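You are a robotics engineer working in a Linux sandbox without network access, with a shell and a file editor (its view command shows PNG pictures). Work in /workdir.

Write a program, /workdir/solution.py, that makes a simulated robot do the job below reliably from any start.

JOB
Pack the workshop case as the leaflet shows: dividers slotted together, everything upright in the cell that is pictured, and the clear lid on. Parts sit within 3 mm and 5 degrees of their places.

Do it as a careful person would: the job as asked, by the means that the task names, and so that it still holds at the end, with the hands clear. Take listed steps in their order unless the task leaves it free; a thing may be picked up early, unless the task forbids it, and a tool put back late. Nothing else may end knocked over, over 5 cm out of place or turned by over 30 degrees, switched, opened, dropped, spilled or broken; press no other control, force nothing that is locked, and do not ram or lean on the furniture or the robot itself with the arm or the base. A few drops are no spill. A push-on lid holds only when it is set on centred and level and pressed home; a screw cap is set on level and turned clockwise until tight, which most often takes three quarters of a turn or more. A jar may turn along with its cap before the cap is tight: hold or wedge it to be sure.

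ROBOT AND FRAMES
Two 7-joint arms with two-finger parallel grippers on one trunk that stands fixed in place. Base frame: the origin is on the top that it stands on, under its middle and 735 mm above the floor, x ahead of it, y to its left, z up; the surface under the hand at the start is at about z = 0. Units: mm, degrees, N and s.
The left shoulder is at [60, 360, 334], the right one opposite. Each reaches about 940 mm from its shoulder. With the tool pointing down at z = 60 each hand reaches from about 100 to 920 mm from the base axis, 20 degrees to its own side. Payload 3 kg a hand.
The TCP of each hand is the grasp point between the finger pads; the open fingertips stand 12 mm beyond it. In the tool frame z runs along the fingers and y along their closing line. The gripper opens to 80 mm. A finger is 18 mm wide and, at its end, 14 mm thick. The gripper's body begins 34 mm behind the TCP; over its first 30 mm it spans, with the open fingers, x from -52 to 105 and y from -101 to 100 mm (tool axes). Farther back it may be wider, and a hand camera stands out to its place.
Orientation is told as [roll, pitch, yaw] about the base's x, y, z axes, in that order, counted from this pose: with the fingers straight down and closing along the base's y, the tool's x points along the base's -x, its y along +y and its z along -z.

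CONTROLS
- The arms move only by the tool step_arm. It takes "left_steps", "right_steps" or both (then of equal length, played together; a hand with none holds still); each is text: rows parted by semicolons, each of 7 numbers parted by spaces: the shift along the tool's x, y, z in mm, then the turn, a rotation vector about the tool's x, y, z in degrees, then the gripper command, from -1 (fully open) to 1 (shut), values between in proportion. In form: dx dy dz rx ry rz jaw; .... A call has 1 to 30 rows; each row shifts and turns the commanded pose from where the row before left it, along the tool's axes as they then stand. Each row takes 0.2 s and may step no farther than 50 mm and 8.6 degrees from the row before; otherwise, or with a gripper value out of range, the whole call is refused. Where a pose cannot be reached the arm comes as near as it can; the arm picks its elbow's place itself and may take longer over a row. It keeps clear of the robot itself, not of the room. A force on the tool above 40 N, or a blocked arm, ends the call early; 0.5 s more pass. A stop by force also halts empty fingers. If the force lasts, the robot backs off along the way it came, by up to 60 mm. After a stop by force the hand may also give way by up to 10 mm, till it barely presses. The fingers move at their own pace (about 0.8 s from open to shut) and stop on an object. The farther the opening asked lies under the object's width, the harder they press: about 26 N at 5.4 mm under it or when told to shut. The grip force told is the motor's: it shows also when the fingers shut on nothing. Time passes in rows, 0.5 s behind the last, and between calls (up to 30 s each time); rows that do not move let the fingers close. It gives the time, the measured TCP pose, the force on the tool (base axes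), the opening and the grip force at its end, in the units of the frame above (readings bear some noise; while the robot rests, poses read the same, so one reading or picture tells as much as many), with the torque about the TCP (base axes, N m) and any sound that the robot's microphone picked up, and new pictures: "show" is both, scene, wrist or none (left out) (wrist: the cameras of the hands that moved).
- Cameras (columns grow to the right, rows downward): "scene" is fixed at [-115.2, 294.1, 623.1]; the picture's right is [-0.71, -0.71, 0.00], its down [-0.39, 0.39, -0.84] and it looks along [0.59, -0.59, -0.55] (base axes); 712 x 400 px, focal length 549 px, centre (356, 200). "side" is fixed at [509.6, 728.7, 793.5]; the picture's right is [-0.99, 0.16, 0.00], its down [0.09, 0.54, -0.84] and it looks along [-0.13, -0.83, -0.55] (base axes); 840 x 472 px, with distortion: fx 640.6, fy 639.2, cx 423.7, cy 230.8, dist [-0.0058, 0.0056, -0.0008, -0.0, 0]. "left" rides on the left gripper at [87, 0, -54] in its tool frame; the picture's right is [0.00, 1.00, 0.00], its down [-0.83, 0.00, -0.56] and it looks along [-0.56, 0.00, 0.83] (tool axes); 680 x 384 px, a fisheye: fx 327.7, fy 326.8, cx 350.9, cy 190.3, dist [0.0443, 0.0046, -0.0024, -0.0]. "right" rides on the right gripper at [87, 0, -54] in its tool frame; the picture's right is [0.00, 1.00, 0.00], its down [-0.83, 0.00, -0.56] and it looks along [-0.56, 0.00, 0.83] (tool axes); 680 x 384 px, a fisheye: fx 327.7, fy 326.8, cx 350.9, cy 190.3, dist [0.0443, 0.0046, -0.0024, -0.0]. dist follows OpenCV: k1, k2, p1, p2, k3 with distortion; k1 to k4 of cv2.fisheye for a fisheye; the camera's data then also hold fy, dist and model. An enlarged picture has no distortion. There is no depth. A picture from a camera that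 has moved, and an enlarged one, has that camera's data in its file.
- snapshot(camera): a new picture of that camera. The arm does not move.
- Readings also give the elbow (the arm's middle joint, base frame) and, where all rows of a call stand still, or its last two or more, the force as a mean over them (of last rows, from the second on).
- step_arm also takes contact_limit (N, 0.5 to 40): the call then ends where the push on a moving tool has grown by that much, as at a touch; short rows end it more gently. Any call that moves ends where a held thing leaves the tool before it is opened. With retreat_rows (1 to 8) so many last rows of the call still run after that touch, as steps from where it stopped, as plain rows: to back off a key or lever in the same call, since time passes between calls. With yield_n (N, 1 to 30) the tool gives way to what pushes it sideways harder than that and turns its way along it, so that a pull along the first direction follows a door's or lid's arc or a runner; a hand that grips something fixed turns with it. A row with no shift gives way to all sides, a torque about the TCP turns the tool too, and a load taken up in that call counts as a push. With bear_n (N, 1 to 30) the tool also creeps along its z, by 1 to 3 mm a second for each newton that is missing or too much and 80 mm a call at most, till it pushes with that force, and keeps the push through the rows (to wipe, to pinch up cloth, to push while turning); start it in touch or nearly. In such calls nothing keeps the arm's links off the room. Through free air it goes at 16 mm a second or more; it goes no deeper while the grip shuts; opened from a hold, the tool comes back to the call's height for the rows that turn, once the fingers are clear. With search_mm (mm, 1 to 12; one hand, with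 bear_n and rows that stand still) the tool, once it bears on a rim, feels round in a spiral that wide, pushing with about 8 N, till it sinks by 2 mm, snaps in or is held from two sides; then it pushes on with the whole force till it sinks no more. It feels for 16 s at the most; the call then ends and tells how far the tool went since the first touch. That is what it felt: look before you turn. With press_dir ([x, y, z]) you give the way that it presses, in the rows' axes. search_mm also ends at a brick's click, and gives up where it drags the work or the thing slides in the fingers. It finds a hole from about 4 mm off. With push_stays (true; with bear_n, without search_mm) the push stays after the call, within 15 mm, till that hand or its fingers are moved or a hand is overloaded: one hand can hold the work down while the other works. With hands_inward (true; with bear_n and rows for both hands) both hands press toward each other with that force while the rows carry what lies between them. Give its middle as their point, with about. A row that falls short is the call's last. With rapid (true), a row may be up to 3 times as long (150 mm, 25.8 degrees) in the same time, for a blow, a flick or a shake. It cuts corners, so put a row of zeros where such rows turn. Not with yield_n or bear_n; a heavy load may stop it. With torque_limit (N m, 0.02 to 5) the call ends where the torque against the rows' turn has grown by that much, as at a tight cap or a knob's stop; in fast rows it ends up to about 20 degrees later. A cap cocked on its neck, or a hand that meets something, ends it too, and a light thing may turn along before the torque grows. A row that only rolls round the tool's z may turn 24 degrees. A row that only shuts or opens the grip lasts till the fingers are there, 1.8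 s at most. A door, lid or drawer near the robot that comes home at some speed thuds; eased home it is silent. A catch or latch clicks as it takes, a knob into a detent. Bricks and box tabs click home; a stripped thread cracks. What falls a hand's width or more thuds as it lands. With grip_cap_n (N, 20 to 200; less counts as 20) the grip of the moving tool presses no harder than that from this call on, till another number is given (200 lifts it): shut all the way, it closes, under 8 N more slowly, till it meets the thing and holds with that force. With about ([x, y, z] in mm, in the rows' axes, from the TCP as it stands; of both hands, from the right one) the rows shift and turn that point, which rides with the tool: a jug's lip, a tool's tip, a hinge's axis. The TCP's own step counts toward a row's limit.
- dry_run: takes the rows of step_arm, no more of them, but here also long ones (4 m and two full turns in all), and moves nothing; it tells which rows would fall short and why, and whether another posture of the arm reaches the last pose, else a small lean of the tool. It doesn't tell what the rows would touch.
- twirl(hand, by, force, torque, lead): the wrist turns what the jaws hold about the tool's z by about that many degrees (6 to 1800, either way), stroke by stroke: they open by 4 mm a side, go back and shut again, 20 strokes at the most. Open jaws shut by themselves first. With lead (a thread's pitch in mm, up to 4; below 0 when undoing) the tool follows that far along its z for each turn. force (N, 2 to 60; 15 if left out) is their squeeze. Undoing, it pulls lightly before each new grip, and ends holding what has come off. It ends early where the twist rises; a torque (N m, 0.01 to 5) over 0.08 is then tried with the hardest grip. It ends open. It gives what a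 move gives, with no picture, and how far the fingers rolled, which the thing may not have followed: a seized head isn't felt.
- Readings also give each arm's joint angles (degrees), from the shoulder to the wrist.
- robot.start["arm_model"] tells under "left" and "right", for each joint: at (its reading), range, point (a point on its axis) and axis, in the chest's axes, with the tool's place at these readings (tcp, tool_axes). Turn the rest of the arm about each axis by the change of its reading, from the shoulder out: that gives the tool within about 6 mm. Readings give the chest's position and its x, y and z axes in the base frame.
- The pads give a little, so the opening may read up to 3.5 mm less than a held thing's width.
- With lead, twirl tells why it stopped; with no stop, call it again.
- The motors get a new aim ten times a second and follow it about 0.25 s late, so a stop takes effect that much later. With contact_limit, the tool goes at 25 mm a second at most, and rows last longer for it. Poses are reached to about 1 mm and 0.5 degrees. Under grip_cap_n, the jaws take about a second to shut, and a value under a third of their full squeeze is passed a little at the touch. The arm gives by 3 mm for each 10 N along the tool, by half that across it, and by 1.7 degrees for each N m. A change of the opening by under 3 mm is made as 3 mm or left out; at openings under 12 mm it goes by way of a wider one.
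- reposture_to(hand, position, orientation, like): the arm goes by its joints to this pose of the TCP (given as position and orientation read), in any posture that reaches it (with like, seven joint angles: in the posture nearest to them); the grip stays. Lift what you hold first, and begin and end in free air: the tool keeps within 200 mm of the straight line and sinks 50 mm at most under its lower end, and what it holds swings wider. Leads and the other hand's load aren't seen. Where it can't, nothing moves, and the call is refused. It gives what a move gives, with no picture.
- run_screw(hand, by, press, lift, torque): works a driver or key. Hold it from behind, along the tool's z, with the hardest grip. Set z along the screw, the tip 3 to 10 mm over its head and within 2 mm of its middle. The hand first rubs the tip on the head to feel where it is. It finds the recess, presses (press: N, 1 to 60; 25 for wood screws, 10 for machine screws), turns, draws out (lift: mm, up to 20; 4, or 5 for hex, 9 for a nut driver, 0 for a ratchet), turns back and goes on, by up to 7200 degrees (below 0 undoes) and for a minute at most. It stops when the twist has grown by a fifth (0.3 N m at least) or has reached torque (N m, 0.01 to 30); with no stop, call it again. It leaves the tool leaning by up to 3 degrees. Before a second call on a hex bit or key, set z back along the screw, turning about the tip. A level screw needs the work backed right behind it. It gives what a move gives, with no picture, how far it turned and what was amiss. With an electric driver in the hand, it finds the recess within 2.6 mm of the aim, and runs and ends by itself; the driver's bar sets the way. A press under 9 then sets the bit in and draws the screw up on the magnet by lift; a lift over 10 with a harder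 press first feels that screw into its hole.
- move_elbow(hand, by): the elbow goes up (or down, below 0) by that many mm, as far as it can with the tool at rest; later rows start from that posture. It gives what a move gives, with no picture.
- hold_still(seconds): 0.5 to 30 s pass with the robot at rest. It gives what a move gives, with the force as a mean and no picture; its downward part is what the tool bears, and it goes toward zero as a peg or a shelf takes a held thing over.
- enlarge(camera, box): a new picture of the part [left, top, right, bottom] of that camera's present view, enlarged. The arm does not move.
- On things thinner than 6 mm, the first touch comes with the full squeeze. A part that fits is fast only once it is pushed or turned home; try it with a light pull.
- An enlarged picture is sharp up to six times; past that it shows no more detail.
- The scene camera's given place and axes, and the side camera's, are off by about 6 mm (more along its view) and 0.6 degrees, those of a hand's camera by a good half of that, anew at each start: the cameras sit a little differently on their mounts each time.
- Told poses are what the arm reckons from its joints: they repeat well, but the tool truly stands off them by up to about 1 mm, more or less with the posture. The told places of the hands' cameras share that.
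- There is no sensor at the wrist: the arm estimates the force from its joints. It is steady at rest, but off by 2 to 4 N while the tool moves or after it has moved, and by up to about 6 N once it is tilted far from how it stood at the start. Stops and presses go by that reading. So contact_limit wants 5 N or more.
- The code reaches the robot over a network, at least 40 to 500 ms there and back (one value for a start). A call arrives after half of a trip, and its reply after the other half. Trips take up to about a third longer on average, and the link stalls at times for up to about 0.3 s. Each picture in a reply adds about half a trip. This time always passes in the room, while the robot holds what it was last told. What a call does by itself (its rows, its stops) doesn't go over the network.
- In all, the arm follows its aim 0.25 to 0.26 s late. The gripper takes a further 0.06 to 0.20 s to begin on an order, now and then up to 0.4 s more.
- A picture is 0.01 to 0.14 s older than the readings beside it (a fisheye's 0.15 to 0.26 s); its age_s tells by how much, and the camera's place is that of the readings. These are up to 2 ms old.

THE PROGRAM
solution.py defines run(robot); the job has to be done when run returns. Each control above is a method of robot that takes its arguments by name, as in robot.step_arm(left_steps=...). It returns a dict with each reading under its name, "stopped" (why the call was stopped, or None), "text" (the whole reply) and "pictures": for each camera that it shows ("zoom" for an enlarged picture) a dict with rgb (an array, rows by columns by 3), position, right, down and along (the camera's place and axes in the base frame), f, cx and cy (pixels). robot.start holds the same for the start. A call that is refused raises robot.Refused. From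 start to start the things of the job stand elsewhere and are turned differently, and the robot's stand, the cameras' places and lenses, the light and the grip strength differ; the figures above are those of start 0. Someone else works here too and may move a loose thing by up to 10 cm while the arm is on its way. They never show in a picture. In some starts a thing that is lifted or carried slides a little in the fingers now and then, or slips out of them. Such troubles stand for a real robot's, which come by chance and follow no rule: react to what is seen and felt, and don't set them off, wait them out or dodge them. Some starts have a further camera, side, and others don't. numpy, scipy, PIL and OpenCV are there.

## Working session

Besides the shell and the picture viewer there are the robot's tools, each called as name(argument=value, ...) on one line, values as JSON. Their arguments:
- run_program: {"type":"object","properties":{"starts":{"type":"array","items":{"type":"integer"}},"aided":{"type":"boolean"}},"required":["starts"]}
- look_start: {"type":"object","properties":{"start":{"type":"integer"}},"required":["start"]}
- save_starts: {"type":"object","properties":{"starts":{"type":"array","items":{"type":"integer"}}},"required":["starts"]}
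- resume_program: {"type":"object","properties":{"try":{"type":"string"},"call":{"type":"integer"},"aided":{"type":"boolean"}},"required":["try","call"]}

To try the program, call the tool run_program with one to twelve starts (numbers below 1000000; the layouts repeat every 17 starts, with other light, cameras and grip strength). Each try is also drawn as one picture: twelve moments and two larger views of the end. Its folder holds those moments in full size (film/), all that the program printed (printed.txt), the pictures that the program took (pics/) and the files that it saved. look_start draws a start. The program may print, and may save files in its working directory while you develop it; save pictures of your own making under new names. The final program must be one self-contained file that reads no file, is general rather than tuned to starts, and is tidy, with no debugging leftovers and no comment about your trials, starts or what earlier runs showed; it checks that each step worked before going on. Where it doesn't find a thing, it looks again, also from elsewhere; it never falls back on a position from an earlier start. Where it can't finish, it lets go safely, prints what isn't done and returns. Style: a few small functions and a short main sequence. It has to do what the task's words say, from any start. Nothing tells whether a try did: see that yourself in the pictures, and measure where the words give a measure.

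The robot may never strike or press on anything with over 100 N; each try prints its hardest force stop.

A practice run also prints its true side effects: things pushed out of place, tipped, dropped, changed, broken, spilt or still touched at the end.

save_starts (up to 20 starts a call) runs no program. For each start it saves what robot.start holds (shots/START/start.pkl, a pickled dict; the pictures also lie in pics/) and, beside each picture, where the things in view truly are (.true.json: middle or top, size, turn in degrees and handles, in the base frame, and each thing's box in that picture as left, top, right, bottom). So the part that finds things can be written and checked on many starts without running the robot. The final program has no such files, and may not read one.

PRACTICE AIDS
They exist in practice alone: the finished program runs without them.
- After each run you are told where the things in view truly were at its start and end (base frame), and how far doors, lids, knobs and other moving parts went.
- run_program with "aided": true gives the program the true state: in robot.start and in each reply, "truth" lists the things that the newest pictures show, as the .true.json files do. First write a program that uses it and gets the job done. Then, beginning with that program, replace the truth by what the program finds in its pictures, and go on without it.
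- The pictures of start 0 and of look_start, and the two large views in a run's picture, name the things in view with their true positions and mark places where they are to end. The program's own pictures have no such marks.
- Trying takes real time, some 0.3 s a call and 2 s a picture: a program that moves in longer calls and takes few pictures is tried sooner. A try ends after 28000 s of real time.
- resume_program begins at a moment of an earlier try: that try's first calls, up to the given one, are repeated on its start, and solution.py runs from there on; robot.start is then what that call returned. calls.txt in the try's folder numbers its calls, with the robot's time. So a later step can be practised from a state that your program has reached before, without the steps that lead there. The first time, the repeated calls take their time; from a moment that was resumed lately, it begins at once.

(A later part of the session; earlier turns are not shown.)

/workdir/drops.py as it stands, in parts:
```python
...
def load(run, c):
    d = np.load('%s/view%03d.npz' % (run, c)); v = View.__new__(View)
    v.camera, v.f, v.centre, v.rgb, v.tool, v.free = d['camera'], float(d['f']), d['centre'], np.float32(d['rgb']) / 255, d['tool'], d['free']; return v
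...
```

```bash
cd /workdir && cat > v/strip2.py <<'E'
"""strip2.py run first last out: the program's own pictures"""
import cv2, numpy as np, glob, sys, json
run, a, b = sys.argv[1], int(sys.argv[2]), int(sys.argv[3]); S = 320
fs = [f for f in sorted(glob.glob(f'runs/{run}/pics/*_zoom.png')) if a <= int(f.split('/')[-1][:3]) <= b]
ims = []
for f in fs:
    im = cv2.imread(f); s = min(S / im.shape[1], S / im.shape[0]); im = cv2.resize(im, None, fx=s, fy=s, interpolation=cv2.INTER_AREA)
    c = np.zeros((S, S, 3), np.uint8); c[:im.shape[0], :im.shape[1]] = np.clip(im * 1.4, 0, 255)
    cv2.putText(c, f.split('/')[-1][:3], (4, 18), 0, .6, (0, 0, 255), 2); ims.append(c)
ims += [np.zeros((S, S, 3), np.uint8)] * (-len(ims) % 6)
cv2.imwrite(sys.argv[4], np.vstack([np.hstack(ims[i:i + 6]) for i in range(0, len(ims), 6)]))
E
for s in 409 410 413 414 416; do echo "== $s"; python3 - <<E
import glob, json
for f in sorted(glob.glob('runs/046_start$s/pics/*_zoom.json')):
    d=json.load(open(f)); p=d['position']
    if p[2]>335: print(f.split('/')[-1][:3], end=' ')
print()
E
done
```

```text
== 409
007 022 026 030 137 140 143 498 501 504 507 510 514 
== 410
007 022 026 029 255 258 261 265 268 271 
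== 413
007 022 026 029 207 210 213 217 220 223 
== 414
007 022 026 029 233 236 239 245 248 251 
== 416
007 022 026 029 359 362 365 
```

```bash
cd /workdir && python3 v/strip2.py 046_start410 244 285 v/a.png; python3 v/strip2.py 046_start414 222 262 v/b.png; python3 v/strip2.py 046_start416 285 375 v/c.png; python3 v/strip2.py 046_start409 100 150 v/d.png
```

```text
(no output)
```

View /workdir/v/a.png

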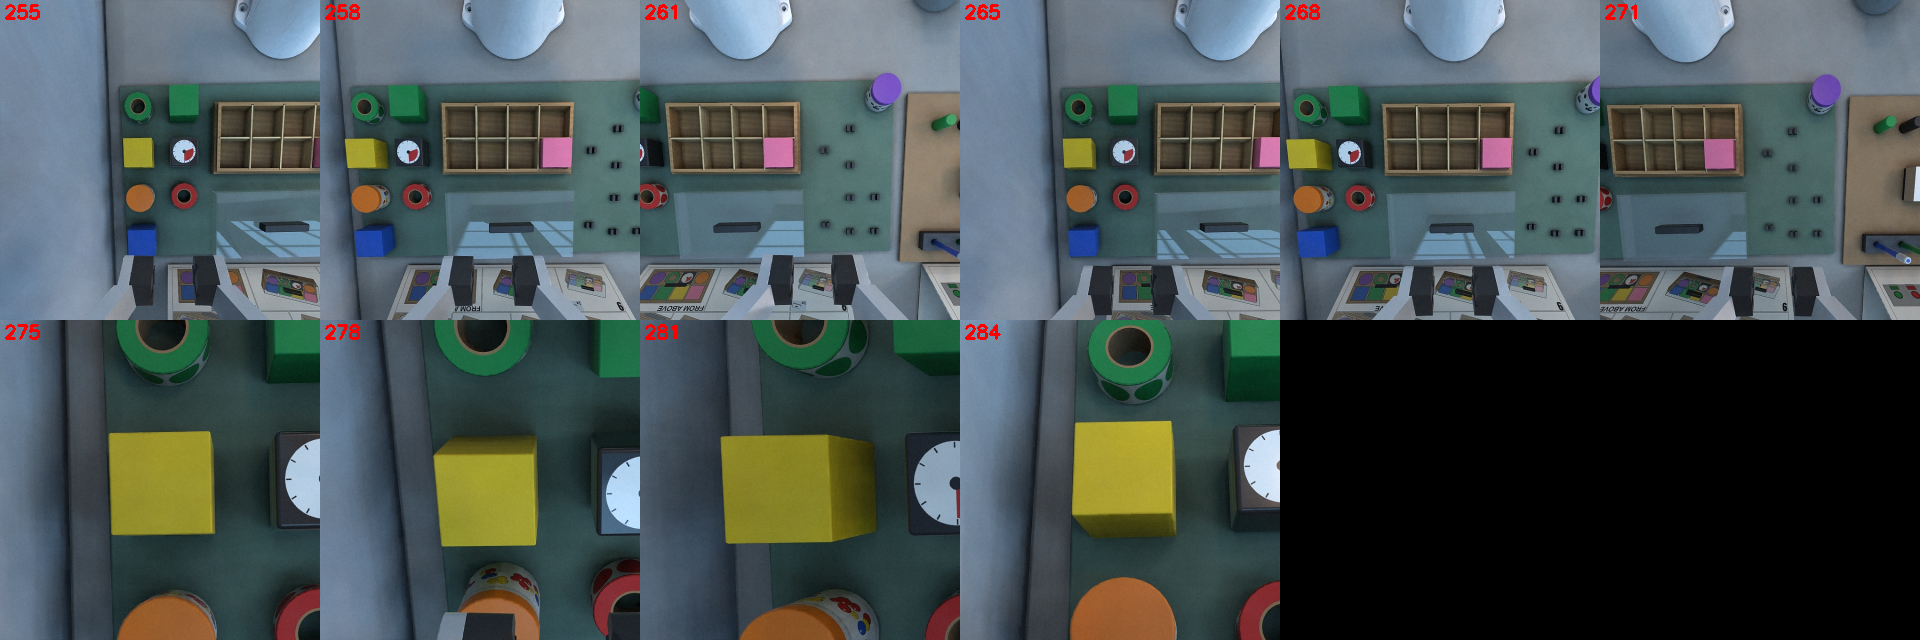

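View /workdir/v/c.png

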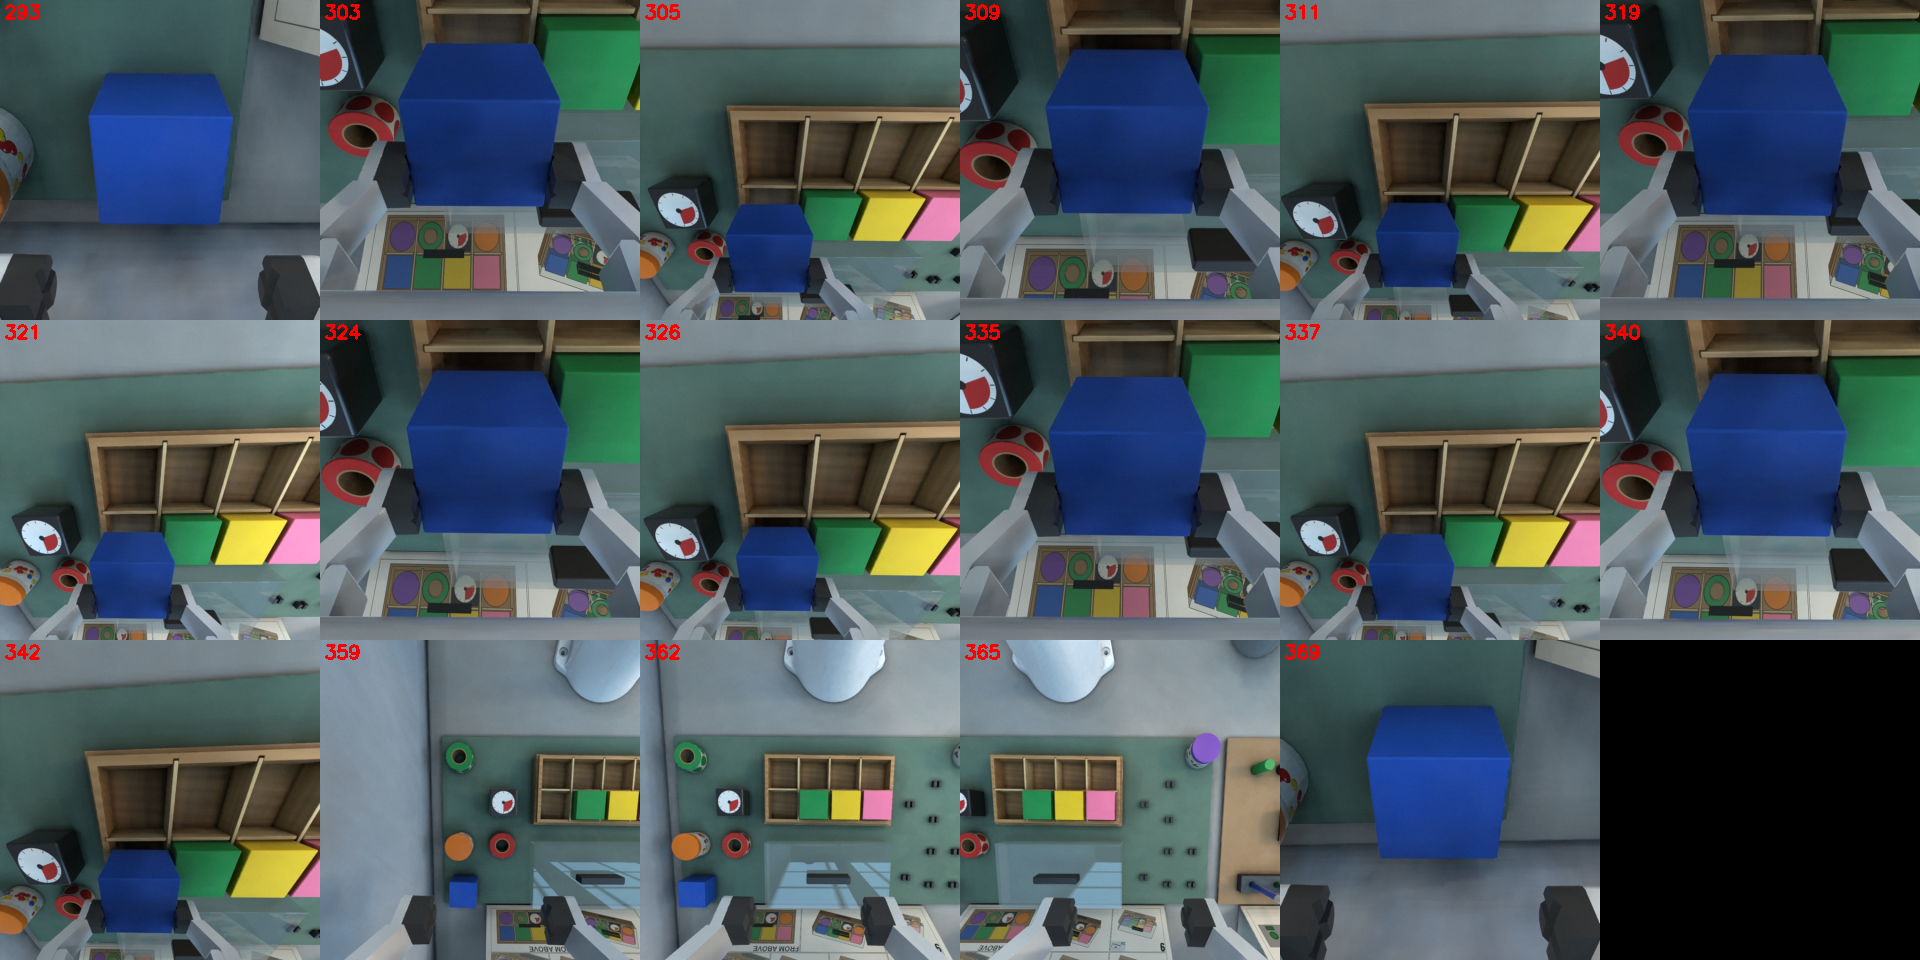

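View /workdir/v/d.png

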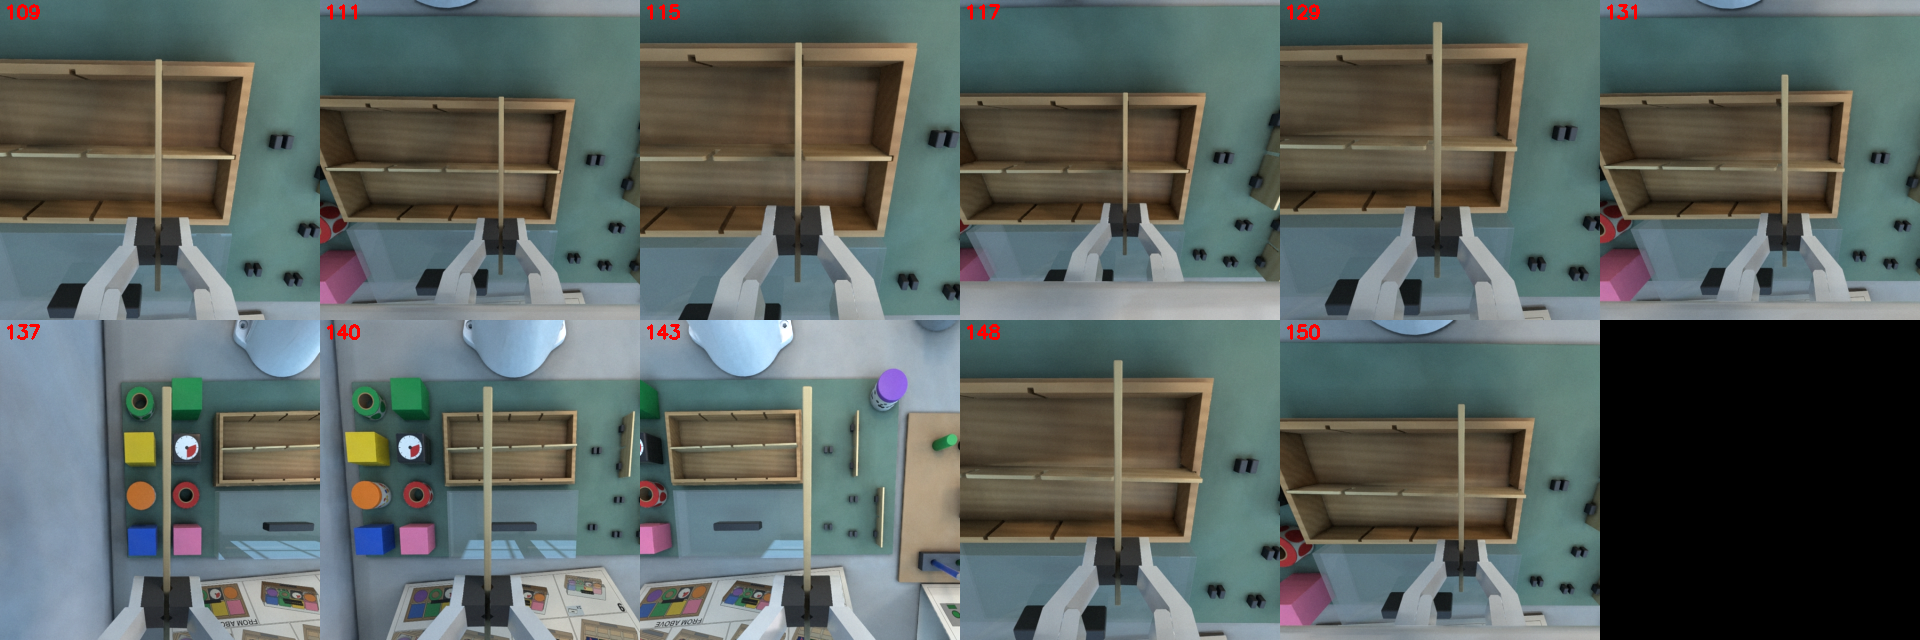

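```bash
cd /workdir && sed -n 116,134p runs/046_start409/calls.txt | tr '\n' ';'; echo; sed -n 309,320p runs/046_start416/calls.txt | tr '\n' ';'; echo; for r in runs/03[6-9]* runs/04[014]*; do [ -f $r/log.txt ] || continue; grep -q "on purpose" $r/log.txt && continue; echo "$(basename $r) sunk: $(grep 'note sunk' $r/log.txt | awk '{printf "%s ",$3}') | $(grep TROUBLE $r/log.txt | sed -E 's/.*call [0-9]+ //' | cut -c1-45 | tr '\n' ';')"; done
```

```text
116 206.8 s enlarge;117 209.2 s step_arm;118 210.4 s hold_still;119 210.6 s enlarge;120 221.4 s step_arm;121 222.3 s step_arm;122 223.5 s hold_still;123 223.6 s enlarge;124 224.9 s hold_still;125 225.0 s enlarge;126 226.1 s step_arm;127 227.2 s hold_still;128 227.3 s enlarge;129 228.6 s hold_still;130 228.8 s enlarge;131 229.8 s step_arm;132 230.7 s step_arm;133 232.9 s step_arm;134 239.6 s step_arm;
309 434.7 s step_arm;310 435.8 s step_arm;311 436.5 s step_arm;312 440.5 s step_arm;313 442.9 s step_arm;314 444.9 s step_arm;315 445.8 s step_arm;316 446.9 s hold_still;317 447.9 s step_arm;318 448.6 s step_arm;319 449.4 s step_arm;320 453.4 s step_arm;
039_start200 sunk: 27.8 28.1 28.2 28.2  | 
039_start201 sunk: 27.1 28.5 28.1 27.7  | the yellow cube is not where it was looked fo;the blue cube has left the hand;
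039_start202 sunk: 28.4 27.7 28.0 28.1  | the blue cube is not where it was looked for;
039_start203 sunk: 27.8 28.1 28.1 28.0  | the blue cube is not where it was looked for;
039_start204 sunk: 27.9 28.0 25.8 28.2  | the blue cube has left the hand;the fingers did not close on the green roll;the right arm did not get where it should: st;the green roll has left the hand;
039_start205 sunk: 27.8 28.2 28.2 27.9  | the timer has left the hand;
039_start206 sunk: 28.2 28.2 28.1 28.4  | 
039_start207 sunk: 26.4 28.2 28.0 27.9  | 
039_start208 sunk: 28.3 28.1 28.2 27.9  | the green roll is not where it was looked for;
039_start209 sunk: 28.1 27.8 28.1 28.2  | the yellow cube is not where it was looked fo;
039_start210 sunk: 10.4 9.8 9.3 9.1 27.4 28.2 27.9 28.0  | the long divider does not go in;
039_start211 sunk: 28.1 28.0 28.3 27.8  | the pink cube is not where it was looked for;
041_start1 sunk: 28.4 28.7  | the short divider has left the hand;the short divider has left the hand;the short divider is not where it was looked ;the short divider is not where it was looked ;no grip brings the short divider to its place;
044_start341 sunk: 27.9 28.2 28.0 27.9  | 
044_start342 sunk: 17.7 17.9 27.8 17.1 27.6 28.4 28.1  | 
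044_start343 sunk: 28.3 28.0 28.7 26.6  | the blue cube is not where it was looked for;
044_start344 sunk: 28.0 28.5 28.2 27.9  | 
044_start345 sunk: 28.0 28.3 28.5 28.5  | the right arm did not get where it should: st;the pink cube has left the hand;the green cube has left the hand;the green cube has left the hand;
044_start346 sunk: 27.7 28.3 28.4 28.2  | the green cube has left the hand;the blue cube has left the hand;the blue cube has left the hand;the right arm did not get where it should: st;the green roll has left the hand;
044_start347 sunk: 28.1 28.6 27.8 28.3  | the red roll is not where it was looked for;
044_start348 sunk: 28.0 28.8 28.2 28.0  | the long divider has left the hand;
044_start349 sunk: 27.9 28.4 28.2 28.0  | 
044_start358 sunk: 28.2 28.1 27.6 28.3  | 
044_start359 sunk: 27.9 27.9 28.4 28.1  | the fingers did not close on the blue cube;
044_start361 sunk: 28.1 28.3 27.9 27.9  | 
```

```bash
cd /workdir && for r in runs/044*; do awk -v r=$(basename $r) '/^put_in/{p=$7" "$8} /note left/{ if (p ~ /blue/) print r, $0}' $r/log.txt; done | cut -c1-140; grep -h -A1 "^pick.*blue" runs/044_start34[6-9]/log.txt | grep "^pick" | cut -c1-130
```

```text
044_start341    note left [-1.09 -0.06 -0.17  0.07 -0.01  0.14] 0.0
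044_start342    note left [-0.37 -0.14  0.04  0.08  0.03  0.19] 0.0
044_start343    note left [ 0.4   0.53  0.04  0.4  -0.04  0.11] 0.0
044_start344    note left [-0.26 -1.23 -0.84  0.15  0.11  0.21] 0.0
044_start345    note left [ 0.82 -0.34 -0.26  0.1   0.05  0.05] 0.0
044_start346    note left [-0.37  0.28 14.84  0.16 -0.26 -0.15] 14.5157183075682
044_start347    note left [ 0.26  0.29 13.53 -0.15  0.29  0.18] 14.357924726611756
044_start348    note left [-0.61  0.19 14.98 -0.17  0.01  0.12] 14.719322429641693
044_start349    note left [ 0.07  0.72 14.6  -0.    0.09  0.04] 15.267325656295974
044_start358    note left [-0.4  -0.2  -0.31 -0.04  0.02  0.16] 0.0
044_start359    note left [-0.69 -0.1  -0.03 -0.11  0.14  0.03] 0.0
044_start361    note left [ 0.32  0.33 -0.23 -0.27  0.16  0.18] 0.0
pick [call 301 t 547] blue cube right yaw -90 lean 0 off [ 0.  0. -2.] twist 0 gap 62
pick [call 316 t 583] blue cube right yaw -91 lean 4 off [-8.   0.  -1.4] twist 0 gap 62
pick [call 359 t 671] blue cube right yaw -90 lean 4 off [ 0.   0.  -1.4] twist 0 gap 62
pick [call 402 t 778] blue cube right yaw -92 lean 4 off [ 0.   0.  -1.4] twist 0 gap 62
pick [call 417 t 824] blue cube right yaw -91 lean 4 off [ 0.   8.  -1.4] twist 0 gap 62
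pick [call 242 t 365] blue cube right yaw -90 lean 0 off [ 0.  0. -2.] twist 0 gap 62
pick [call 257 t 397] blue cube right yaw -91 lean 4 off [-8.   0.  -1.4] twist 0 gap 62
pick [call 287 t 468] blue cube right yaw -90 lean 0 off [ 0.  0. -2.] twist 0 gap 62
pick [call 302 t 501] blue cube right yaw -90 lean 4 off [-8.   0.  -1.4] twist 0 gap 62
pick [call 240 t 423] blue cube right yaw -90 lean 0 off [ 0.  0. -2.] twist 0 gap 62
pick [call 255 t 460] blue cube right yaw -90 lean 4 off [-8.   0.  -1.4] twist 0 gap 62
```

run_program(starts=[420,421,422,423,424,425,426,427,428,429,430,443], aided=false)

```text
start 420: the program ran to its end; ended at 609 s after 450 calls; force stops 0; side effects: none; picture: runs/047_start420/film.png
truly, at the start (base frame, mm): workshop case middle [307.0, -370.0, 25.0], turned -90.0 degrees; long divider middle [402.0, -205.0, 22.0], turned 0.0 degrees; short divider middle [457.0, -155.0, 22.0], turned 0.0 degrees; short divider middle [457.0, -105.0, 22.0], turned 0.0 degrees; short divider middle [322.0, -155.0, 22.0], turned 0.0 degrees; pink note cube middle [492.0, -550.0, 31.0], turned -90.0 degrees; yellow note cube middle [327.0, -632.0, 31.0], turned -90.0 degrees; green note cube middle [242.0, -550.0, 31.0], turned -90.0 degrees; blue note cube middle [492.0, -632.0, 31.0], turned -90.0 degrees; pin tub middle [409.0, -632.0, 31.0], turned -90.0 degrees; timer middle [327.0, -550.0, 28.0], turned -90.0 degrees; magnet tub middle [232.0, -102.0, 31.0], turned -90.0 degrees; red sticker roll middle [409.0, -550.0, 19.0], turned -90.0 degrees; green sticker roll middle [242.0, -632.0, 19.0], turned -90.0 degrees; clear lid middle [467.0, -370.0, 37.0], turned -90.0 degrees; blue ink cartridge middle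 [487.0, 15.0, 60.0], turned -90.0 degrees
truly, at the end (base frame, mm): workshop case middle [304.0, -372.0, 25.0], turned -90.0 degrees; long divider middle [304.0, -372.0, 28.0], turned -90.0 degrees; short divider middle [305.0, -372.0, 28.0], turned 0.0 degrees; short divider middle [304.0, -428.0, 28.0], turned 0.0 degrees; short divider middle [305.0, -315.0, 28.0], turned 0.0 degrees; pink note cube middle [332.0, -287.0, 37.0], turned -90.0 degrees; yellow note cube middle [333.0, -344.0, 37.0], turned -91.0 degrees; green note cube middle [333.0, -400.0, 37.0], turned -90.0 degrees; blue note cube middle [332.0, -456.0, 37.0], turned -1.0 degrees; pin tub middle [276.0, -288.0, 37.0], turned -136.0 degrees; timer middle [276.0, -343.0, 34.0], turned -90.0 degrees; magnet tub middle [275.0, -455.0, 37.0], turned -110.0 degrees; red sticker roll middle [276.0, -400.0, 25.0], turned -85.0 degrees; green sticker roll middle [274.0, -398.0, 47.0], turned -122.0 degrees; clear lid middle [304.0, -372.0, 63.0], turned -91.0 degrees; red barrel middle [487.0, 265.0, 55.0], turned -90.0 degrees
The case is packed and its lid is on.

start 421: the program ran to its end; ended at 695 s after 493 calls; force stops 0; side effects: none; picture: runs/047_start421/film.png
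truly, at the start (base frame, mm): workshop case middle [307.0, -370.0, 25.0], turned -90.0 degrees; long divider middle [402.0, -205.0, 22.0], turned 0.0 degrees; short divider middle [457.0, -155.0, 22.0], turned 0.0 degrees; short divider middle [457.0, -105.0, 22.0], turned 0.0 degrees; short divider middle [322.0, -155.0, 22.0], turned 0.0 degrees; pink note cube middle [492.0, -550.0, 31.0], turned -90.0 degrees; yellow note cube middle [327.0, -632.0, 31.0], turned -90.0 degrees; green note cube middle [242.0, -550.0, 31.0], turned -90.0 degrees; blue note cube middle [492.0, -632.0, 31.0], turned -90.0 degrees; pin tub middle [409.0, -632.0, 31.0], turned -90.0 degrees; timer middle [327.0, -550.0, 28.0], turned -90.0 degrees; magnet tub middle [232.0, -102.0, 31.0], turned -90.0 degrees; red sticker roll middle [409.0, -550.0, 19.0], turned -90.0 degrees; green sticker roll middle [242.0, -632.0, 19.0], turned -90.0 degrees; clear lid middle [467.0, -370.0, 37.0], turned -90.0 degrees; green work board middle [367.0, -370.0, 9.0], turned -90.0 degrees
truly, at the end (base frame, mm): workshop case middle [307.0, -371.0, 25.0], turned -90.0 degrees; long divider middle [307.0, -371.0, 28.0], turned -90.0 degrees; short divider middle [307.0, -315.0, 28.0], turned 0.0 degrees; short divider middle [307.0, -427.0, 28.0], turned 0.0 degrees; short divider middle [307.0, -371.0, 28.0], turned 0.0 degrees; pink note cube middle [335.0, -288.0, 37.0], turned -90.0 degrees; yellow note cube middle [335.0, -343.0, 37.0], turned -91.0 degrees; green note cube middle [334.0, -399.0, 37.0], turned -91.0 degrees; blue note cube middle [335.0, -454.0, 37.0], turned -1.0 degrees; pin tub middle [280.0, -286.0, 37.0], turned -151.0 degrees; timer middle [278.0, -343.0, 34.0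], turned -91.0 degrees; magnet tub middle [276.0, -455.0, 37.0], turned -91.0 degrees; red sticker roll middle [280.0, -398.0, 25.0], turned -91.0 degrees; green sticker roll middle [279.0, -399.0, 47.0], turned -109.0 degrees; clear lid middle [307.0, -371.0, 63.0], turned -90.0 degrees; red barrel middle [487.0, 265.0, 55.0], turned -90.0 degrees
the red roll has left the hand
The case is packed and its lid is on.

start 422: the program ran to its end; ended at 740 s after 491 calls; force stops 0; side effects: none; picture: runs/047_start422/film.png
truly, at the start (base frame, mm): workshop case middle [307.0, -370.0, 25.0], turned -90.0 degrees; long divider middle [402.0, -205.0, 22.0], turned 0.0 degrees; short divider middle [457.0, -155.0, 22.0], turned 0.0 degrees; short divider middle [457.0, -105.0, 22.0], turned 0.0 degrees; short divider middle [322.0, -155.0, 22.0], turned 0.0 degrees; pink note cube middle [492.0, -550.0, 31.0], turned -90.0 degrees; yellow note cube middle [327.0, -632.0, 31.0], turned -90.0 degrees; green note cube middle [242.0, -550.0, 31.0], turned -90.0 degrees; blue note cube middle [492.0, -632.0, 31.0], turned -90.0 degrees; pin tub middle [409.0, -632.0, 31.0], turned -90.0 degrees; timer middle [327.0, -550.0, 28.0], turned -90.0 degrees; magnet tub middle [232.0, -102.0, 31.0], turned -90.0 degrees; red sticker roll middle [409.0, -550.0, 19.0], turned -90.0 degrees; green sticker roll middle [242.0, -632.0, 19.0], turned -90.0 degrees; clear lid middle [467.0, -370.0, 37.0], turned -90.0 degrees; blue ink cartridge middle [487.0, 15.0, 60.0], turned -90.0 degrees
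truly, at the end (base frame, mm): workshop case middle [301.0, -369.0, 25.0], turned -91.0 degrees; long divider middle [301.0, -369.0, 28.0], turned -91.0 degrees; short divider middle [302.0, -313.0, 28.0], turned -1.0 degrees; short divider middle [300.0, -425.0, 28.0], turned -1.0 degrees; short divider middle [301.0, -369.0, 28.0], turned -1.0 degrees; pink note cube middle [330.0, -286.0, 37.0], turned -91.0 degrees; yellow note cube middle [330.0, -342.0, 37.0], turned -91.0 degrees; green note cube middle [329.0, -398.0, 37.0], turned -91.0 degrees; blue note cube middle [327.0, -454.0, 37.0], turned 0.0 degrees; pin tub middle [275.0, -284.0, 37.0], turned -151.0 degrees; timer middle [273.0, -340.0, 34.0], turned -91.0 degrees; magnet tub middle [271.0, -451.0, 37.0], turned -91.0 degrees; red sticker roll middle [273.0, -396.0, 25.0], turned -90.0 degrees; green sticker roll middle [273.0, -397.0, 47.0], turned -127.0 degrees; clear lid middle [300.0, -370.0, 63.0], turned -91.0 degrees; red barrel middle [487.0, 265.0, 55.0], turned -90.0 degrees
The case is packed and its lid is on.

start 423: the program ran to its end; ended at 776 s after 465 calls; force stops 0; side effects: none; picture: runs/047_start423/film.png
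truly, at the start (base frame, mm): workshop case middle [307.0, -370.0, 25.0], turned -90.0 degrees; long divider middle [402.0, -205.0, 22.0], turned 0.0 degrees; short divider middle [457.0, -155.0, 22.0], turned 0.0 degrees; short divider middle [457.0, -105.0, 22.0], turned 0.0 degrees; short divider middle [322.0, -155.0, 22.0], turned 0.0 degrees; pink note cube middle [492.0, -550.0, 31.0], turned -90.0 degrees; yellow note cube middle [327.0, -632.0, 31.0], turned -90.0 degrees; green note cube middle [242.0, -550.0, 31.0], turned -90.0 degrees; blue note cube middle [492.0, -632.0, 31.0], turned -90.0 degrees; pin tub middle [409.0, -632.0, 31.0], turned -90.0 degrees; timer middle [327.0, -550.0, 28.0], turned -90.0 degrees; magnet tub middle [232.0, -102.0, 31.0], turned -90.0 degrees; red sticker roll middle [409.0, -550.0, 19.0], turned -90.0 degrees; green sticker roll middle [242.0, -632.0, 19.0], turned -90.0 degrees; clear lid middle [467.0, -370.0, 37.0], turned -90.0 degrees; green work board middle [367.0, -370.0, 9.0], turned -90.0 degrees
truly, at the end (base frame, mm): workshop case middle [304.0, -371.0, 25.0], turned -90.0 degrees; long divider middle [304.0, -371.0, 28.0], turned -90.0 degrees; short divider middle [304.0, -371.0, 28.0], turned 0.0 degrees; short divider middle [304.0, -427.0, 28.0], turned 0.0 degrees; short divider middle [305.0, -315.0, 28.0], turned 0.0 degrees; pink note cube middle [331.0, -288.0, 37.0], turned -90.0 degrees; yellow note cube middle [332.0, -343.0, 37.0], turned -90.0 degrees; green note cube middle [333.0, -399.0, 37.0], turned -91.0 degrees; blue note cube middle [332.0, -455.0, 37.0], turned 0.0 degrees; pin tub middle [276.0, -287.0, 37.0], turned -135.0 degrees; timer middle [276.0, -343.0, 34.0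], turned -90.0 degrees; magnet tub middle [275.0, -456.0, 37.0], turned -87.0 degrees; red sticker roll middle [276.0, -398.0, 25.0], turned -90.0 degrees; green sticker roll middle [275.0, -399.0, 47.0], turned -116.0 degrees; clear lid middle [304.0, -371.0, 63.0], turned -90.0 degrees; red barrel middle [487.0, 265.0, 55.0], turned -90.0 degrees
the magnet tub is not where it was looked for
The case is packed and its lid is on.

start 424: the program ran to its end; ended at 768 s after 467 calls; force stops 0; side effects: none; picture: runs/047_start424/film.png
truly, at the start (base frame, mm): workshop case middle [307.0, -370.0, 25.0], turned -90.0 degrees; long divider middle [402.0, -205.0, 22.0], turned 0.0 degrees; short divider middle [457.0, -155.0, 22.0], turned 0.0 degrees; short divider middle [457.0, -105.0, 22.0], turned 0.0 degrees; short divider middle [322.0, -155.0, 22.0], turned 0.0 degrees; pink note cube middle [492.0, -550.0, 31.0], turned -90.0 degrees; yellow note cube middle [327.0, -632.0, 31.0], turned -90.0 degrees; green note cube middle [242.0, -550.0, 31.0], turned -90.0 degrees; blue note cube middle [492.0, -632.0, 31.0], turned -90.0 degrees; pin tub middle [409.0, -632.0, 31.0], turned -90.0 degrees; timer middle [327.0, -550.0, 28.0], turned -90.0 degrees; magnet tub middle [232.0, -102.0, 31.0], turned -90.0 degrees; red sticker roll middle [409.0, -550.0, 19.0], turned -90.0 degrees; green sticker roll middle [242.0, -632.0, 19.0], turned -90.0 degrees; clear lid middle [467.0, -370.0, 37.0], turned -90.0 degrees; blue ink cartridge middle [487.0, 15.0, 60.0], turned -90.0 degrees
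truly, at the end (base frame, mm): workshop case middle [303.0, -370.0, 25.0], turned -90.0 degrees; long divider middle [303.0, -371.0, 28.0], turned -90.0 degrees; short divider middle [303.0, -426.0, 28.0], turned 0.0 degrees; short divider middle [303.0, -370.0, 28.0], turned 0.0 degrees; short divider middle [303.0, -314.0, 28.0], turned 0.0 degrees; pink note cube middle [332.0, -287.0, 37.0], turned -91.0 degrees; yellow note cube middle [330.0, -342.0, 37.0], turned -89.0 degrees; green note cube middle [331.0, -398.0, 37.0], turned -90.0 degrees; blue note cube middle [332.0, -453.0, 37.0], turned 0.0 degrees; pin tub middle [276.0, -287.0, 37.0], turned -170.0 degrees; timer middle [274.0, -344.0, 34.0], turned -90.0 degrees; magnet tub middle [277.0, -454.0, 37.0], turned -83.0 degrees; red sticker roll middle [277.0, -397.0, 25.0], turned -93.0 degrees; green sticker roll middle [274.0, -397.0, 47.0], turned -120.0 degrees; clear lid middle [304.0, -370.0, 63.0], turned -90.0 degrees; red barrel middle [487.0, 265.0, 55.0], turned -90.0 degrees
the pink cube is not where it was looked for
The case is packed and its lid is on.

start 425: the program ran to its end; ended at 684 s after 449 calls; force stops 0; side effects: none; picture: runs/047_start425/film.png
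truly, at the start (base frame, mm): workshop case middle [307.0, -370.0, 25.0], turned -90.0 degrees; long divider middle [402.0, -205.0, 22.0], turned 0.0 degrees; short divider middle [457.0, -155.0, 22.0], turned 0.0 degrees; short divider middle [457.0, -105.0, 22.0], turned 0.0 degrees; short divider middle [322.0, -155.0, 22.0], turned 0.0 degrees; pink note cube middle [492.0, -550.0, 31.0], turned -90.0 degrees; yellow note cube middle [327.0, -632.0, 31.0], turned -90.0 degrees; green note cube middle [242.0, -550.0, 31.0], turned -90.0 degrees; blue note cube middle [492.0, -632.0, 31.0], turned -90.0 degrees; pin tub middle [409.0, -632.0, 31.0], turned -90.0 degrees; timer middle [327.0, -550.0, 28.0], turned -90.0 degrees; magnet tub middle [232.0, -102.0, 31.0], turned -90.0 degrees; red sticker roll middle [409.0, -550.0, 19.0], turned -90.0 degrees; green sticker roll middle [242.0, -632.0, 19.0], turned -90.0 degrees; clear lid middle [467.0, -370.0, 37.0], turned -90.0 degrees; blue ink cartridge middle [487.0, 15.0, 60.0], turned -90.0 degrees
truly, at the end (base frame, mm): workshop case middle [305.0, -371.0, 25.0], turned -90.0 degrees; long divider middle [305.0, -371.0, 28.0], turned -90.0 degrees; short divider middle [306.0, -315.0, 28.0], turned 0.0 degrees; short divider middle [305.0, -428.0, 28.0], turned 0.0 degrees; short divider middle [306.0, -371.0, 28.0], turned 0.0 degrees; pink note cube middle [333.0, -288.0, 37.0], turned -90.0 degrees; yellow note cube middle [334.0, -343.0, 37.0], turned -91.0 degrees; green note cube middle [333.0, -400.0, 37.0], turned -90.0 degrees; blue note cube middle [333.0, -457.0, 37.0], turned 0.0 degrees; pin tub middle [278.0, -288.0, 37.0], turned -151.0 degrees; timer middle [277.0, -343.0, 34.0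], turned -90.0 degrees; magnet tub middle [274.0, -456.0, 37.0], turned -89.0 degrees; red sticker roll middle [277.0, -399.0, 25.0], turned -97.0 degrees; green sticker roll middle [277.0, -398.0, 47.0], turned -104.0 degrees; clear lid middle [305.0, -372.0, 63.0], turned -90.0 degrees; red barrel middle [487.0, 265.0, 55.0], turned -90.0 degrees
The case is packed and its lid is on.

start 426: the program ran to its end; ended at 1087 s after 595 calls; force stops 0; side effects: none; picture: runs/047_start426/film.png
truly, at the start (base frame, mm): workshop case middle [250.0, -363.0, 25.0], turned -89.0 degrees; long divider middle [343.0, -197.0, 22.0], turned 1.0 degrees; short divider middle [397.0, -146.0, 22.0], turned 1.0 degrees; short divider middle [396.0, -96.0, 22.0], turned 1.0 degrees; short divider middle [262.0, -148.0, 22.0], turned 1.0 degrees; pink note cube middle [437.0, -541.0, 31.0], turned -89.0 degrees; yellow note cube middle [273.0, -625.0, 31.0], turned -89.0 degrees; green note cube middle [187.0, -544.0, 31.0], turned -89.0 degrees; blue note cube middle [438.0, -623.0, 31.0], turned -89.0 degrees; pin tub middle [355.0, -624.0, 31.0], turned -89.0 degrees; timer middle [272.0, -543.0, 28.0], turned -89.0 degrees; magnet tub middle [171.0, -96.0, 31.0], turned -89.0 degrees; red sticker roll middle [354.0, -542.0, 19.0], turned -89.0 degrees; green sticker roll middle [188.0, -626.0, 19.0], turned -89.0 degrees; clear lid middle [410.0, -361.0, 37.0], turned -89.0 degrees; blue ink cartridge middle [487.0, 15.0, 60.0], turned -90.0 degrees
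truly, at the end (base frame, mm): workshop case middle [268.0, -364.0, 25.0], turned -89.0 degrees; long divider middle [268.0, -364.0, 28.0], turned -89.0 degrees; short divider middle [267.0, -308.0, 28.0], turned 1.0 degrees; short divider middle [269.0, -364.0, 28.0], turned 1.0 degrees; short divider middle [269.0, -420.0, 28.0], turned 1.0 degrees; pink note cube middle [296.0, -280.0, 37.0], turned -89.0 degrees; yellow note cube middle [296.0, -335.0, 37.0], turned -179.0 degrees; green note cube middle [296.0, -391.0, 37.0], turned -89.0 degrees; blue note cube middle [297.0, -447.0, 37.0], turned 91.0 degrees; pin tub middle [239.0, -280.0, 37.0], turned -118.0 degrees; timer middle [240.0, -336.0, 34.0], turned -90.0 degrees; magnet tub middle [241.0, -449.0, 37.0], turned -89.0 degrees; red sticker roll middle [241.0, -392.0, 25.0], turned -95.0 degrees; green sticker roll middle [241.0, -392.0, 47.0], turned -89.0 degrees; clear lid middle [268.0, -364.0, 63.0], turned -89.0 degrees; red barrel middle [487.0, 265.0, 55.0], turned -90.0 degrees
the timer has left the hand
the red roll has left the hand
the lid has left the hand
The case is packed and its lid is on.

start 427: the program ran to its end; ended at 865 s after 497 calls; force stops 0; side effects: none; picture: runs/047_start427/film.png
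truly, at the start (base frame, mm): workshop case middle [287.0, -369.0, 25.0], turned -89.0 degrees; long divider middle [379.0, -203.0, 22.0], turned 1.0 degrees; short divider middle [433.0, -152.0, 22.0], turned 1.0 degrees; short divider middle [432.0, -102.0, 22.0], turned 1.0 degrees; short divider middle [298.0, -154.0, 22.0], turned 1.0 degrees; pink note cube middle [475.0, -546.0, 31.0], turned -89.0 degrees; yellow note cube middle [312.0, -631.0, 31.0], turned -89.0 degrees; green note cube middle [225.0, -550.0, 31.0], turned -89.0 degrees; blue note cube middle [477.0, -628.0, 31.0], turned -89.0 degrees; pin tub middle [394.0, -629.0, 31.0], turned -89.0 degrees; timer middle [310.0, -549.0, 28.0], turned -89.0 degrees; magnet tub middle [207.0, -103.0, 31.0], turned -89.0 degrees; red sticker roll middle [392.0, -547.0, 19.0], turned -89.0 degrees; green sticker roll middle [227.0, -632.0, 19.0], turned -89.0 degrees; clear lid middle [447.0, -366.0, 37.0], turned -89.0 degrees; blue ink cartridge middle [487.0, 15.0, 60.0], turned -90.0 degrees
truly, at the end (base frame, mm): workshop case middle [286.0, -364.0, 25.0], turned -88.0 degrees; long divider middle [286.0, -364.0, 28.0], turned -88.0 degrees; short divider middle [284.0, -308.0, 28.0], turned 2.0 degrees; short divider middle [288.0, -420.0, 28.0], turned 2.0 degrees; short divider middle [286.0, -364.0, 28.0], turned 2.0 degrees; pink note cube middle [311.0, -280.0, 37.0], turned -88.0 degrees; yellow note cube middle [313.0, -335.0, 37.0], turned -178.0 degrees; green note cube middle [314.0, -391.0, 37.0], turned -88.0 degrees; blue note cube middle [317.0, -447.0, 37.0], turned 92.0 degrees; pin tub middle [255.0, -281.0, 37.0], turned -117.0 degrees; timer middle [256.0, -337.0,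 34.0], turned -88.0 degrees; magnet tub middle [259.0, -449.0, 37.0], turned -87.0 degrees; red sticker roll middle [259.0, -394.0, 25.0], turned -89.0 degrees; green sticker roll middle [258.0, -393.0, 47.0], turned -85.0 degrees; clear lid middle [286.0, -365.0, 63.0], turned -88.0 degrees; red barrel middle [487.0, 265.0, 55.0], turned -90.0 degrees
The case is packed and its lid is on.

start 428: the program ran to its end; ended at 710 s after 451 calls; force stops 0; side effects: none; picture: runs/047_start428/film.png
truly, at the start (base frame, mm): workshop case middle [298.0, -374.0, 25.0], turned -88.0 degrees; long divider middle [389.0, -207.0, 22.0], turned 2.0 degrees; short divider middle [442.0, -155.0, 22.0], turned 2.0 degrees; short divider middle [441.0, -105.0, 22.0], turned 2.0 degrees; short divider middle [307.0, -159.0, 22.0], turned 2.0 degrees; pink note cube middle [488.0, -549.0, 31.0], turned -88.0 degrees; yellow note cube middle [326.0, -636.0, 31.0], turned -88.0 degrees; green note cube middle [238.0, -556.0, 31.0], turned -88.0 degrees; blue note cube middle [490.0, -631.0, 31.0], turned -88.0 degrees; pin tub middle [407.0, -633.0, 31.0], turned -88.0 degrees; timer middle [323.0, -554.0, 28.0], turned -88.0 degrees; magnet tub middle [216.0, -109.0, 31.0], turned -88.0 degrees; red sticker roll middle [405.0, -551.0, 19.0], turned -88.0 degrees; green sticker roll middle [241.0, -638.0, 19.0], turned -88.0 degrees; clear lid middle [458.0, -370.0, 37.0], turned -88.0 degrees; blue ink cartridge middle [487.0, 15.0, 60.0], turned -90.0 degrees
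truly, at the end (base frame, mm): workshop case middle [298.0, -376.0, 25.0], turned -88.0 degrees; long divider middle [298.0, -376.0, 28.0], turned -88.0 degrees; short divider middle [298.0, -375.0, 28.0], turned 2.0 degrees; short divider middle [300.0, -432.0, 28.0], turned 2.0 degrees; short divider middle [296.0, -320.0, 28.0], turned 2.0 degrees; pink note cube middle [323.0, -292.0, 37.0], turned -88.0 degrees; yellow note cube middle [325.0, -347.0, 37.0], turned -178.0 degrees; green note cube middle [327.0, -403.0, 37.0], turned -88.0 degrees; blue note cube middle [329.0, -458.0, 37.0], turned 92.0 degrees; pin tub middle [266.0, -293.0, 37.0], turned -131.0 degrees; timer middle [268.0, -349.0, 34.0], turned -88.0 degrees; magnet tub middle [272.0, -461.0, 37.0], turned -83.0 degrees; red sticker roll middle [271.0, -404.0, 25.0], turned -88.0 degrees; green sticker roll middle [271.0, -404.0, 47.0], turned -119.0 degrees; clear lid middle [298.0, -375.0, 63.0], turned -88.0 degrees; red barrel middle [487.0, 265.0, 55.0], turned -90.0 degrees
The case is packed and its lid is on.

start 429: the program ran to its end; ended at 632 s after 461 calls; force stops 0; side effects: none; picture: runs/047_start429/film.png
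truly, at the start (base frame, mm): workshop case middle [263.0, -375.0, 25.0], turned -88.0 degrees; long divider middle [353.0, -207.0, 22.0], turned 2.0 degrees; short divider middle [407.0, -156.0, 22.0], turned 2.0 degrees; short divider middle [406.0, -106.0, 22.0], turned 2.0 degrees; short divider middle [272.0, -160.0, 22.0], turned 2.0 degrees; pink note cube middle [453.0, -550.0, 31.0], turned -88.0 degrees; yellow note cube middle [291.0, -636.0, 31.0], turned -88.0 degrees; green note cube middle [204.0, -557.0, 31.0], turned -88.0 degrees; blue note cube middle [456.0, -631.0, 31.0], turned -88.0 degrees; pin tub middle [373.0, -634.0, 31.0], turned -88.0 degrees; timer middle [289.0, -554.0, 28.0], turned -88.0 degrees; magnet tub middle [181.0, -109.0, 31.0], turned -88.0 degrees; red sticker roll middle [370.0, -552.0, 19.0], turned -88.0 degrees; green sticker roll middle [206.0, -639.0, 19.0], turned -88.0 degrees; clear lid middle [423.0, -370.0, 37.0], turned -88.0 degrees; blue ink cartridge middle [487.0, 15.0, 60.0], turned -90.0 degrees
truly, at the end (base frame, mm): workshop case middle [283.0, -374.0, 25.0], turned -89.0 degrees; long divider middle [283.0, -374.0, 28.0], turned -89.0 degrees; short divider middle [283.0, -317.0, 28.0], turned 1.0 degrees; short divider middle [284.0, -373.0, 28.0], turned 1.0 degrees; short divider middle [284.0, -430.0, 28.0], turned 1.0 degrees; pink note cube middle [310.0, -289.0, 37.0], turned -89.0 degrees; yellow note cube middle [311.0, -345.0, 37.0], turned 180.0 degrees; green note cube middle [311.0, -401.0, 37.0], turned -89.0 degrees; blue note cube middle [312.0, -456.0, 37.0], turned 91.0 degrees; pin tub middle [255.0, -289.0, 37.0], turned -133.0 degrees; timer middle [254.0, -346.0, 34.0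], turned -89.0 degrees; magnet tub middle [256.0, -458.0, 37.0], turned -88.0 degrees; red sticker roll middle [255.0, -401.0, 25.0], turned -83.0 degrees; green sticker roll middle [256.0, -402.0, 47.0], turned -104.0 degrees; clear lid middle [283.0, -374.0, 63.0], turned -89.0 degrees; red barrel middle [487.0, 265.0, 55.0], turned -90.0 degrees
The case is packed and its lid is on.

start 430: the program ran to its end; ended at 771 s after 497 calls; force stops 0; side effects: none; picture: runs/047_start430/film.png
truly, at the start (base frame, mm): workshop case middle [290.0, -374.0, 25.0], turned -89.0 degrees; long divider middle [382.0, -208.0, 22.0], turned 1.0 degrees; short divider middle [436.0, -157.0, 22.0], turned 1.0 degrees; short divider middle [435.0, -107.0, 22.0], turned 1.0 degrees; short divider middle [301.0, -159.0, 22.0], turned 1.0 degrees; pink note cube middle [478.0, -551.0, 31.0], turned -89.0 degrees; yellow note cube middle [315.0, -636.0, 31.0], turned -89.0 degrees; green note cube middle [228.0, -556.0, 31.0], turned -89.0 degrees; blue note cube middle [480.0, -633.0, 31.0], turned -89.0 degrees; pin tub middle [397.0, -635.0, 31.0], turned -89.0 degrees; timer middle [313.0, -554.0, 28.0], turned -89.0 degrees; magnet tub middle [210.0, -108.0, 31.0], turned -89.0 degrees; red sticker roll middle [395.0, -553.0, 19.0], turned -89.0 degrees; green sticker roll middle [230.0, -638.0, 19.0], turned -89.0 degrees; clear lid middle [450.0, -372.0, 37.0], turned -89.0 degrees; blue ink cartridge middle [487.0, 15.0, 60.0], turned -90.0 degrees
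truly, at the end (base frame, mm): workshop case middle [289.0, -375.0, 25.0], turned -89.0 degrees; long divider middle [289.0, -375.0, 28.0], turned -89.0 degrees; short divider middle [288.0, -319.0, 28.0], turned 1.0 degrees; short divider middle [290.0, -375.0, 28.0], turned 1.0 degrees; short divider middle [291.0, -431.0, 28.0], turned 1.0 degrees; pink note cube middle [316.0, -290.0, 37.0], turned -89.0 degrees; yellow note cube middle [317.0, -346.0, 37.0], turned -178.0 degrees; green note cube middle [317.0, -403.0, 37.0], turned -88.0 degrees; blue note cube middle [319.0, -458.0, 37.0], turned 91.0 degrees; pin tub middle [259.0, -291.0, 37.0], turned -133.0 degrees; timer middle [261.0, -347.0, 34.0], turned -89.0 degrees; magnet tub middle [263.0, -460.0, 37.0], turned -88.0 degrees; red sticker roll middle [261.0, -404.0, 25.0], turned -88.0 degrees; green sticker roll middle [263.0, -403.0, 47.0], turned -104.0 degrees; clear lid middle [289.0, -375.0, 63.0], turned -89.0 degrees; red barrel middle [487.0, 265.0, 55.0], turned -90.0 degrees
the right arm did not get where it should: stopped in row 2 (right hand): the held thing left the tool; the commanded pose is now the measured one
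the pink cube has left the hand
The case is packed and its lid is on.

start 443: the program ran to its end; ended at 738 s after 475 calls; force stops 0; side effects: none; picture: runs/047_start443/film.png
truly, at the start (base frame, mm): workshop case middle [250.0, -363.0, 25.0], turned -89.0 degrees; long divider middle [343.0, -197.0, 22.0], turned 1.0 degrees; short divider middle [397.0, -146.0, 22.0], turned 1.0 degrees; short divider middle [396.0, -96.0, 22.0], turned 1.0 degrees; short divider middle [262.0, -148.0, 22.0], turned 1.0 degrees; pink note cube middle [437.0, -541.0, 31.0], turned -89.0 degrees; yellow note cube middle [273.0, -625.0, 31.0], turned -89.0 degrees; green note cube middle [187.0, -544.0, 31.0], turned -89.0 degrees; blue note cube middle [438.0, -623.0, 31.0], turned -89.0 degrees; pin tub middle [355.0, -624.0, 31.0], turned -89.0 degrees; timer middle [272.0, -543.0, 28.0], turned -89.0 degrees; magnet tub middle [171.0, -96.0, 31.0], turned -89.0 degrees; red sticker roll middle [354.0, -542.0, 19.0], turned -89.0 degrees; green sticker roll middle [188.0, -626.0, 19.0], turned -89.0 degrees; clear lid middle [410.0, -361.0, 37.0], turned -89.0 degrees; blue ink cartridge middle [487.0, 15.0, 60.0], turned -90.0 degrees
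truly, at the end (base frame, mm): workshop case middle [271.0, -364.0, 25.0], turned -89.0 degrees; long divider middle [271.0, -364.0, 28.0], turned -89.0 degrees; short divider middle [270.0, -308.0, 28.0], turned 1.0 degrees; short divider middle [272.0, -420.0, 28.0], turned 1.0 degrees; short divider middle [271.0, -364.0, 28.0], turned 1.0 degrees; pink note cube middle [297.0, -280.0, 37.0], turned -89.0 degrees; yellow note cube middle [299.0, -336.0, 37.0], turned -180.0 degrees; green note cube middle [300.0, -392.0, 37.0], turned -89.0 degrees; blue note cube middle [300.0, -448.0, 37.0], turned 91.0 degrees; pin tub middle [242.0, -280.0, 37.0], turned -118.0 degrees; timer middle [243.0, -337.0, 34.0], turned -89.0 degrees; magnet tub middle [245.0, -450.0, 37.0], turned -88.0 degrees; red sticker roll middle [246.0, -395.0, 25.0], turned -82.0 degrees; green sticker roll middle [242.0, -393.0, 47.0], turned -93.0 degrees; clear lid middle [271.0, -364.0, 63.0], turned -89.0 degrees; red barrel middle [487.0, 265.0, 55.0], turned -90.0 degrees
The case is packed and its lid is on.
```

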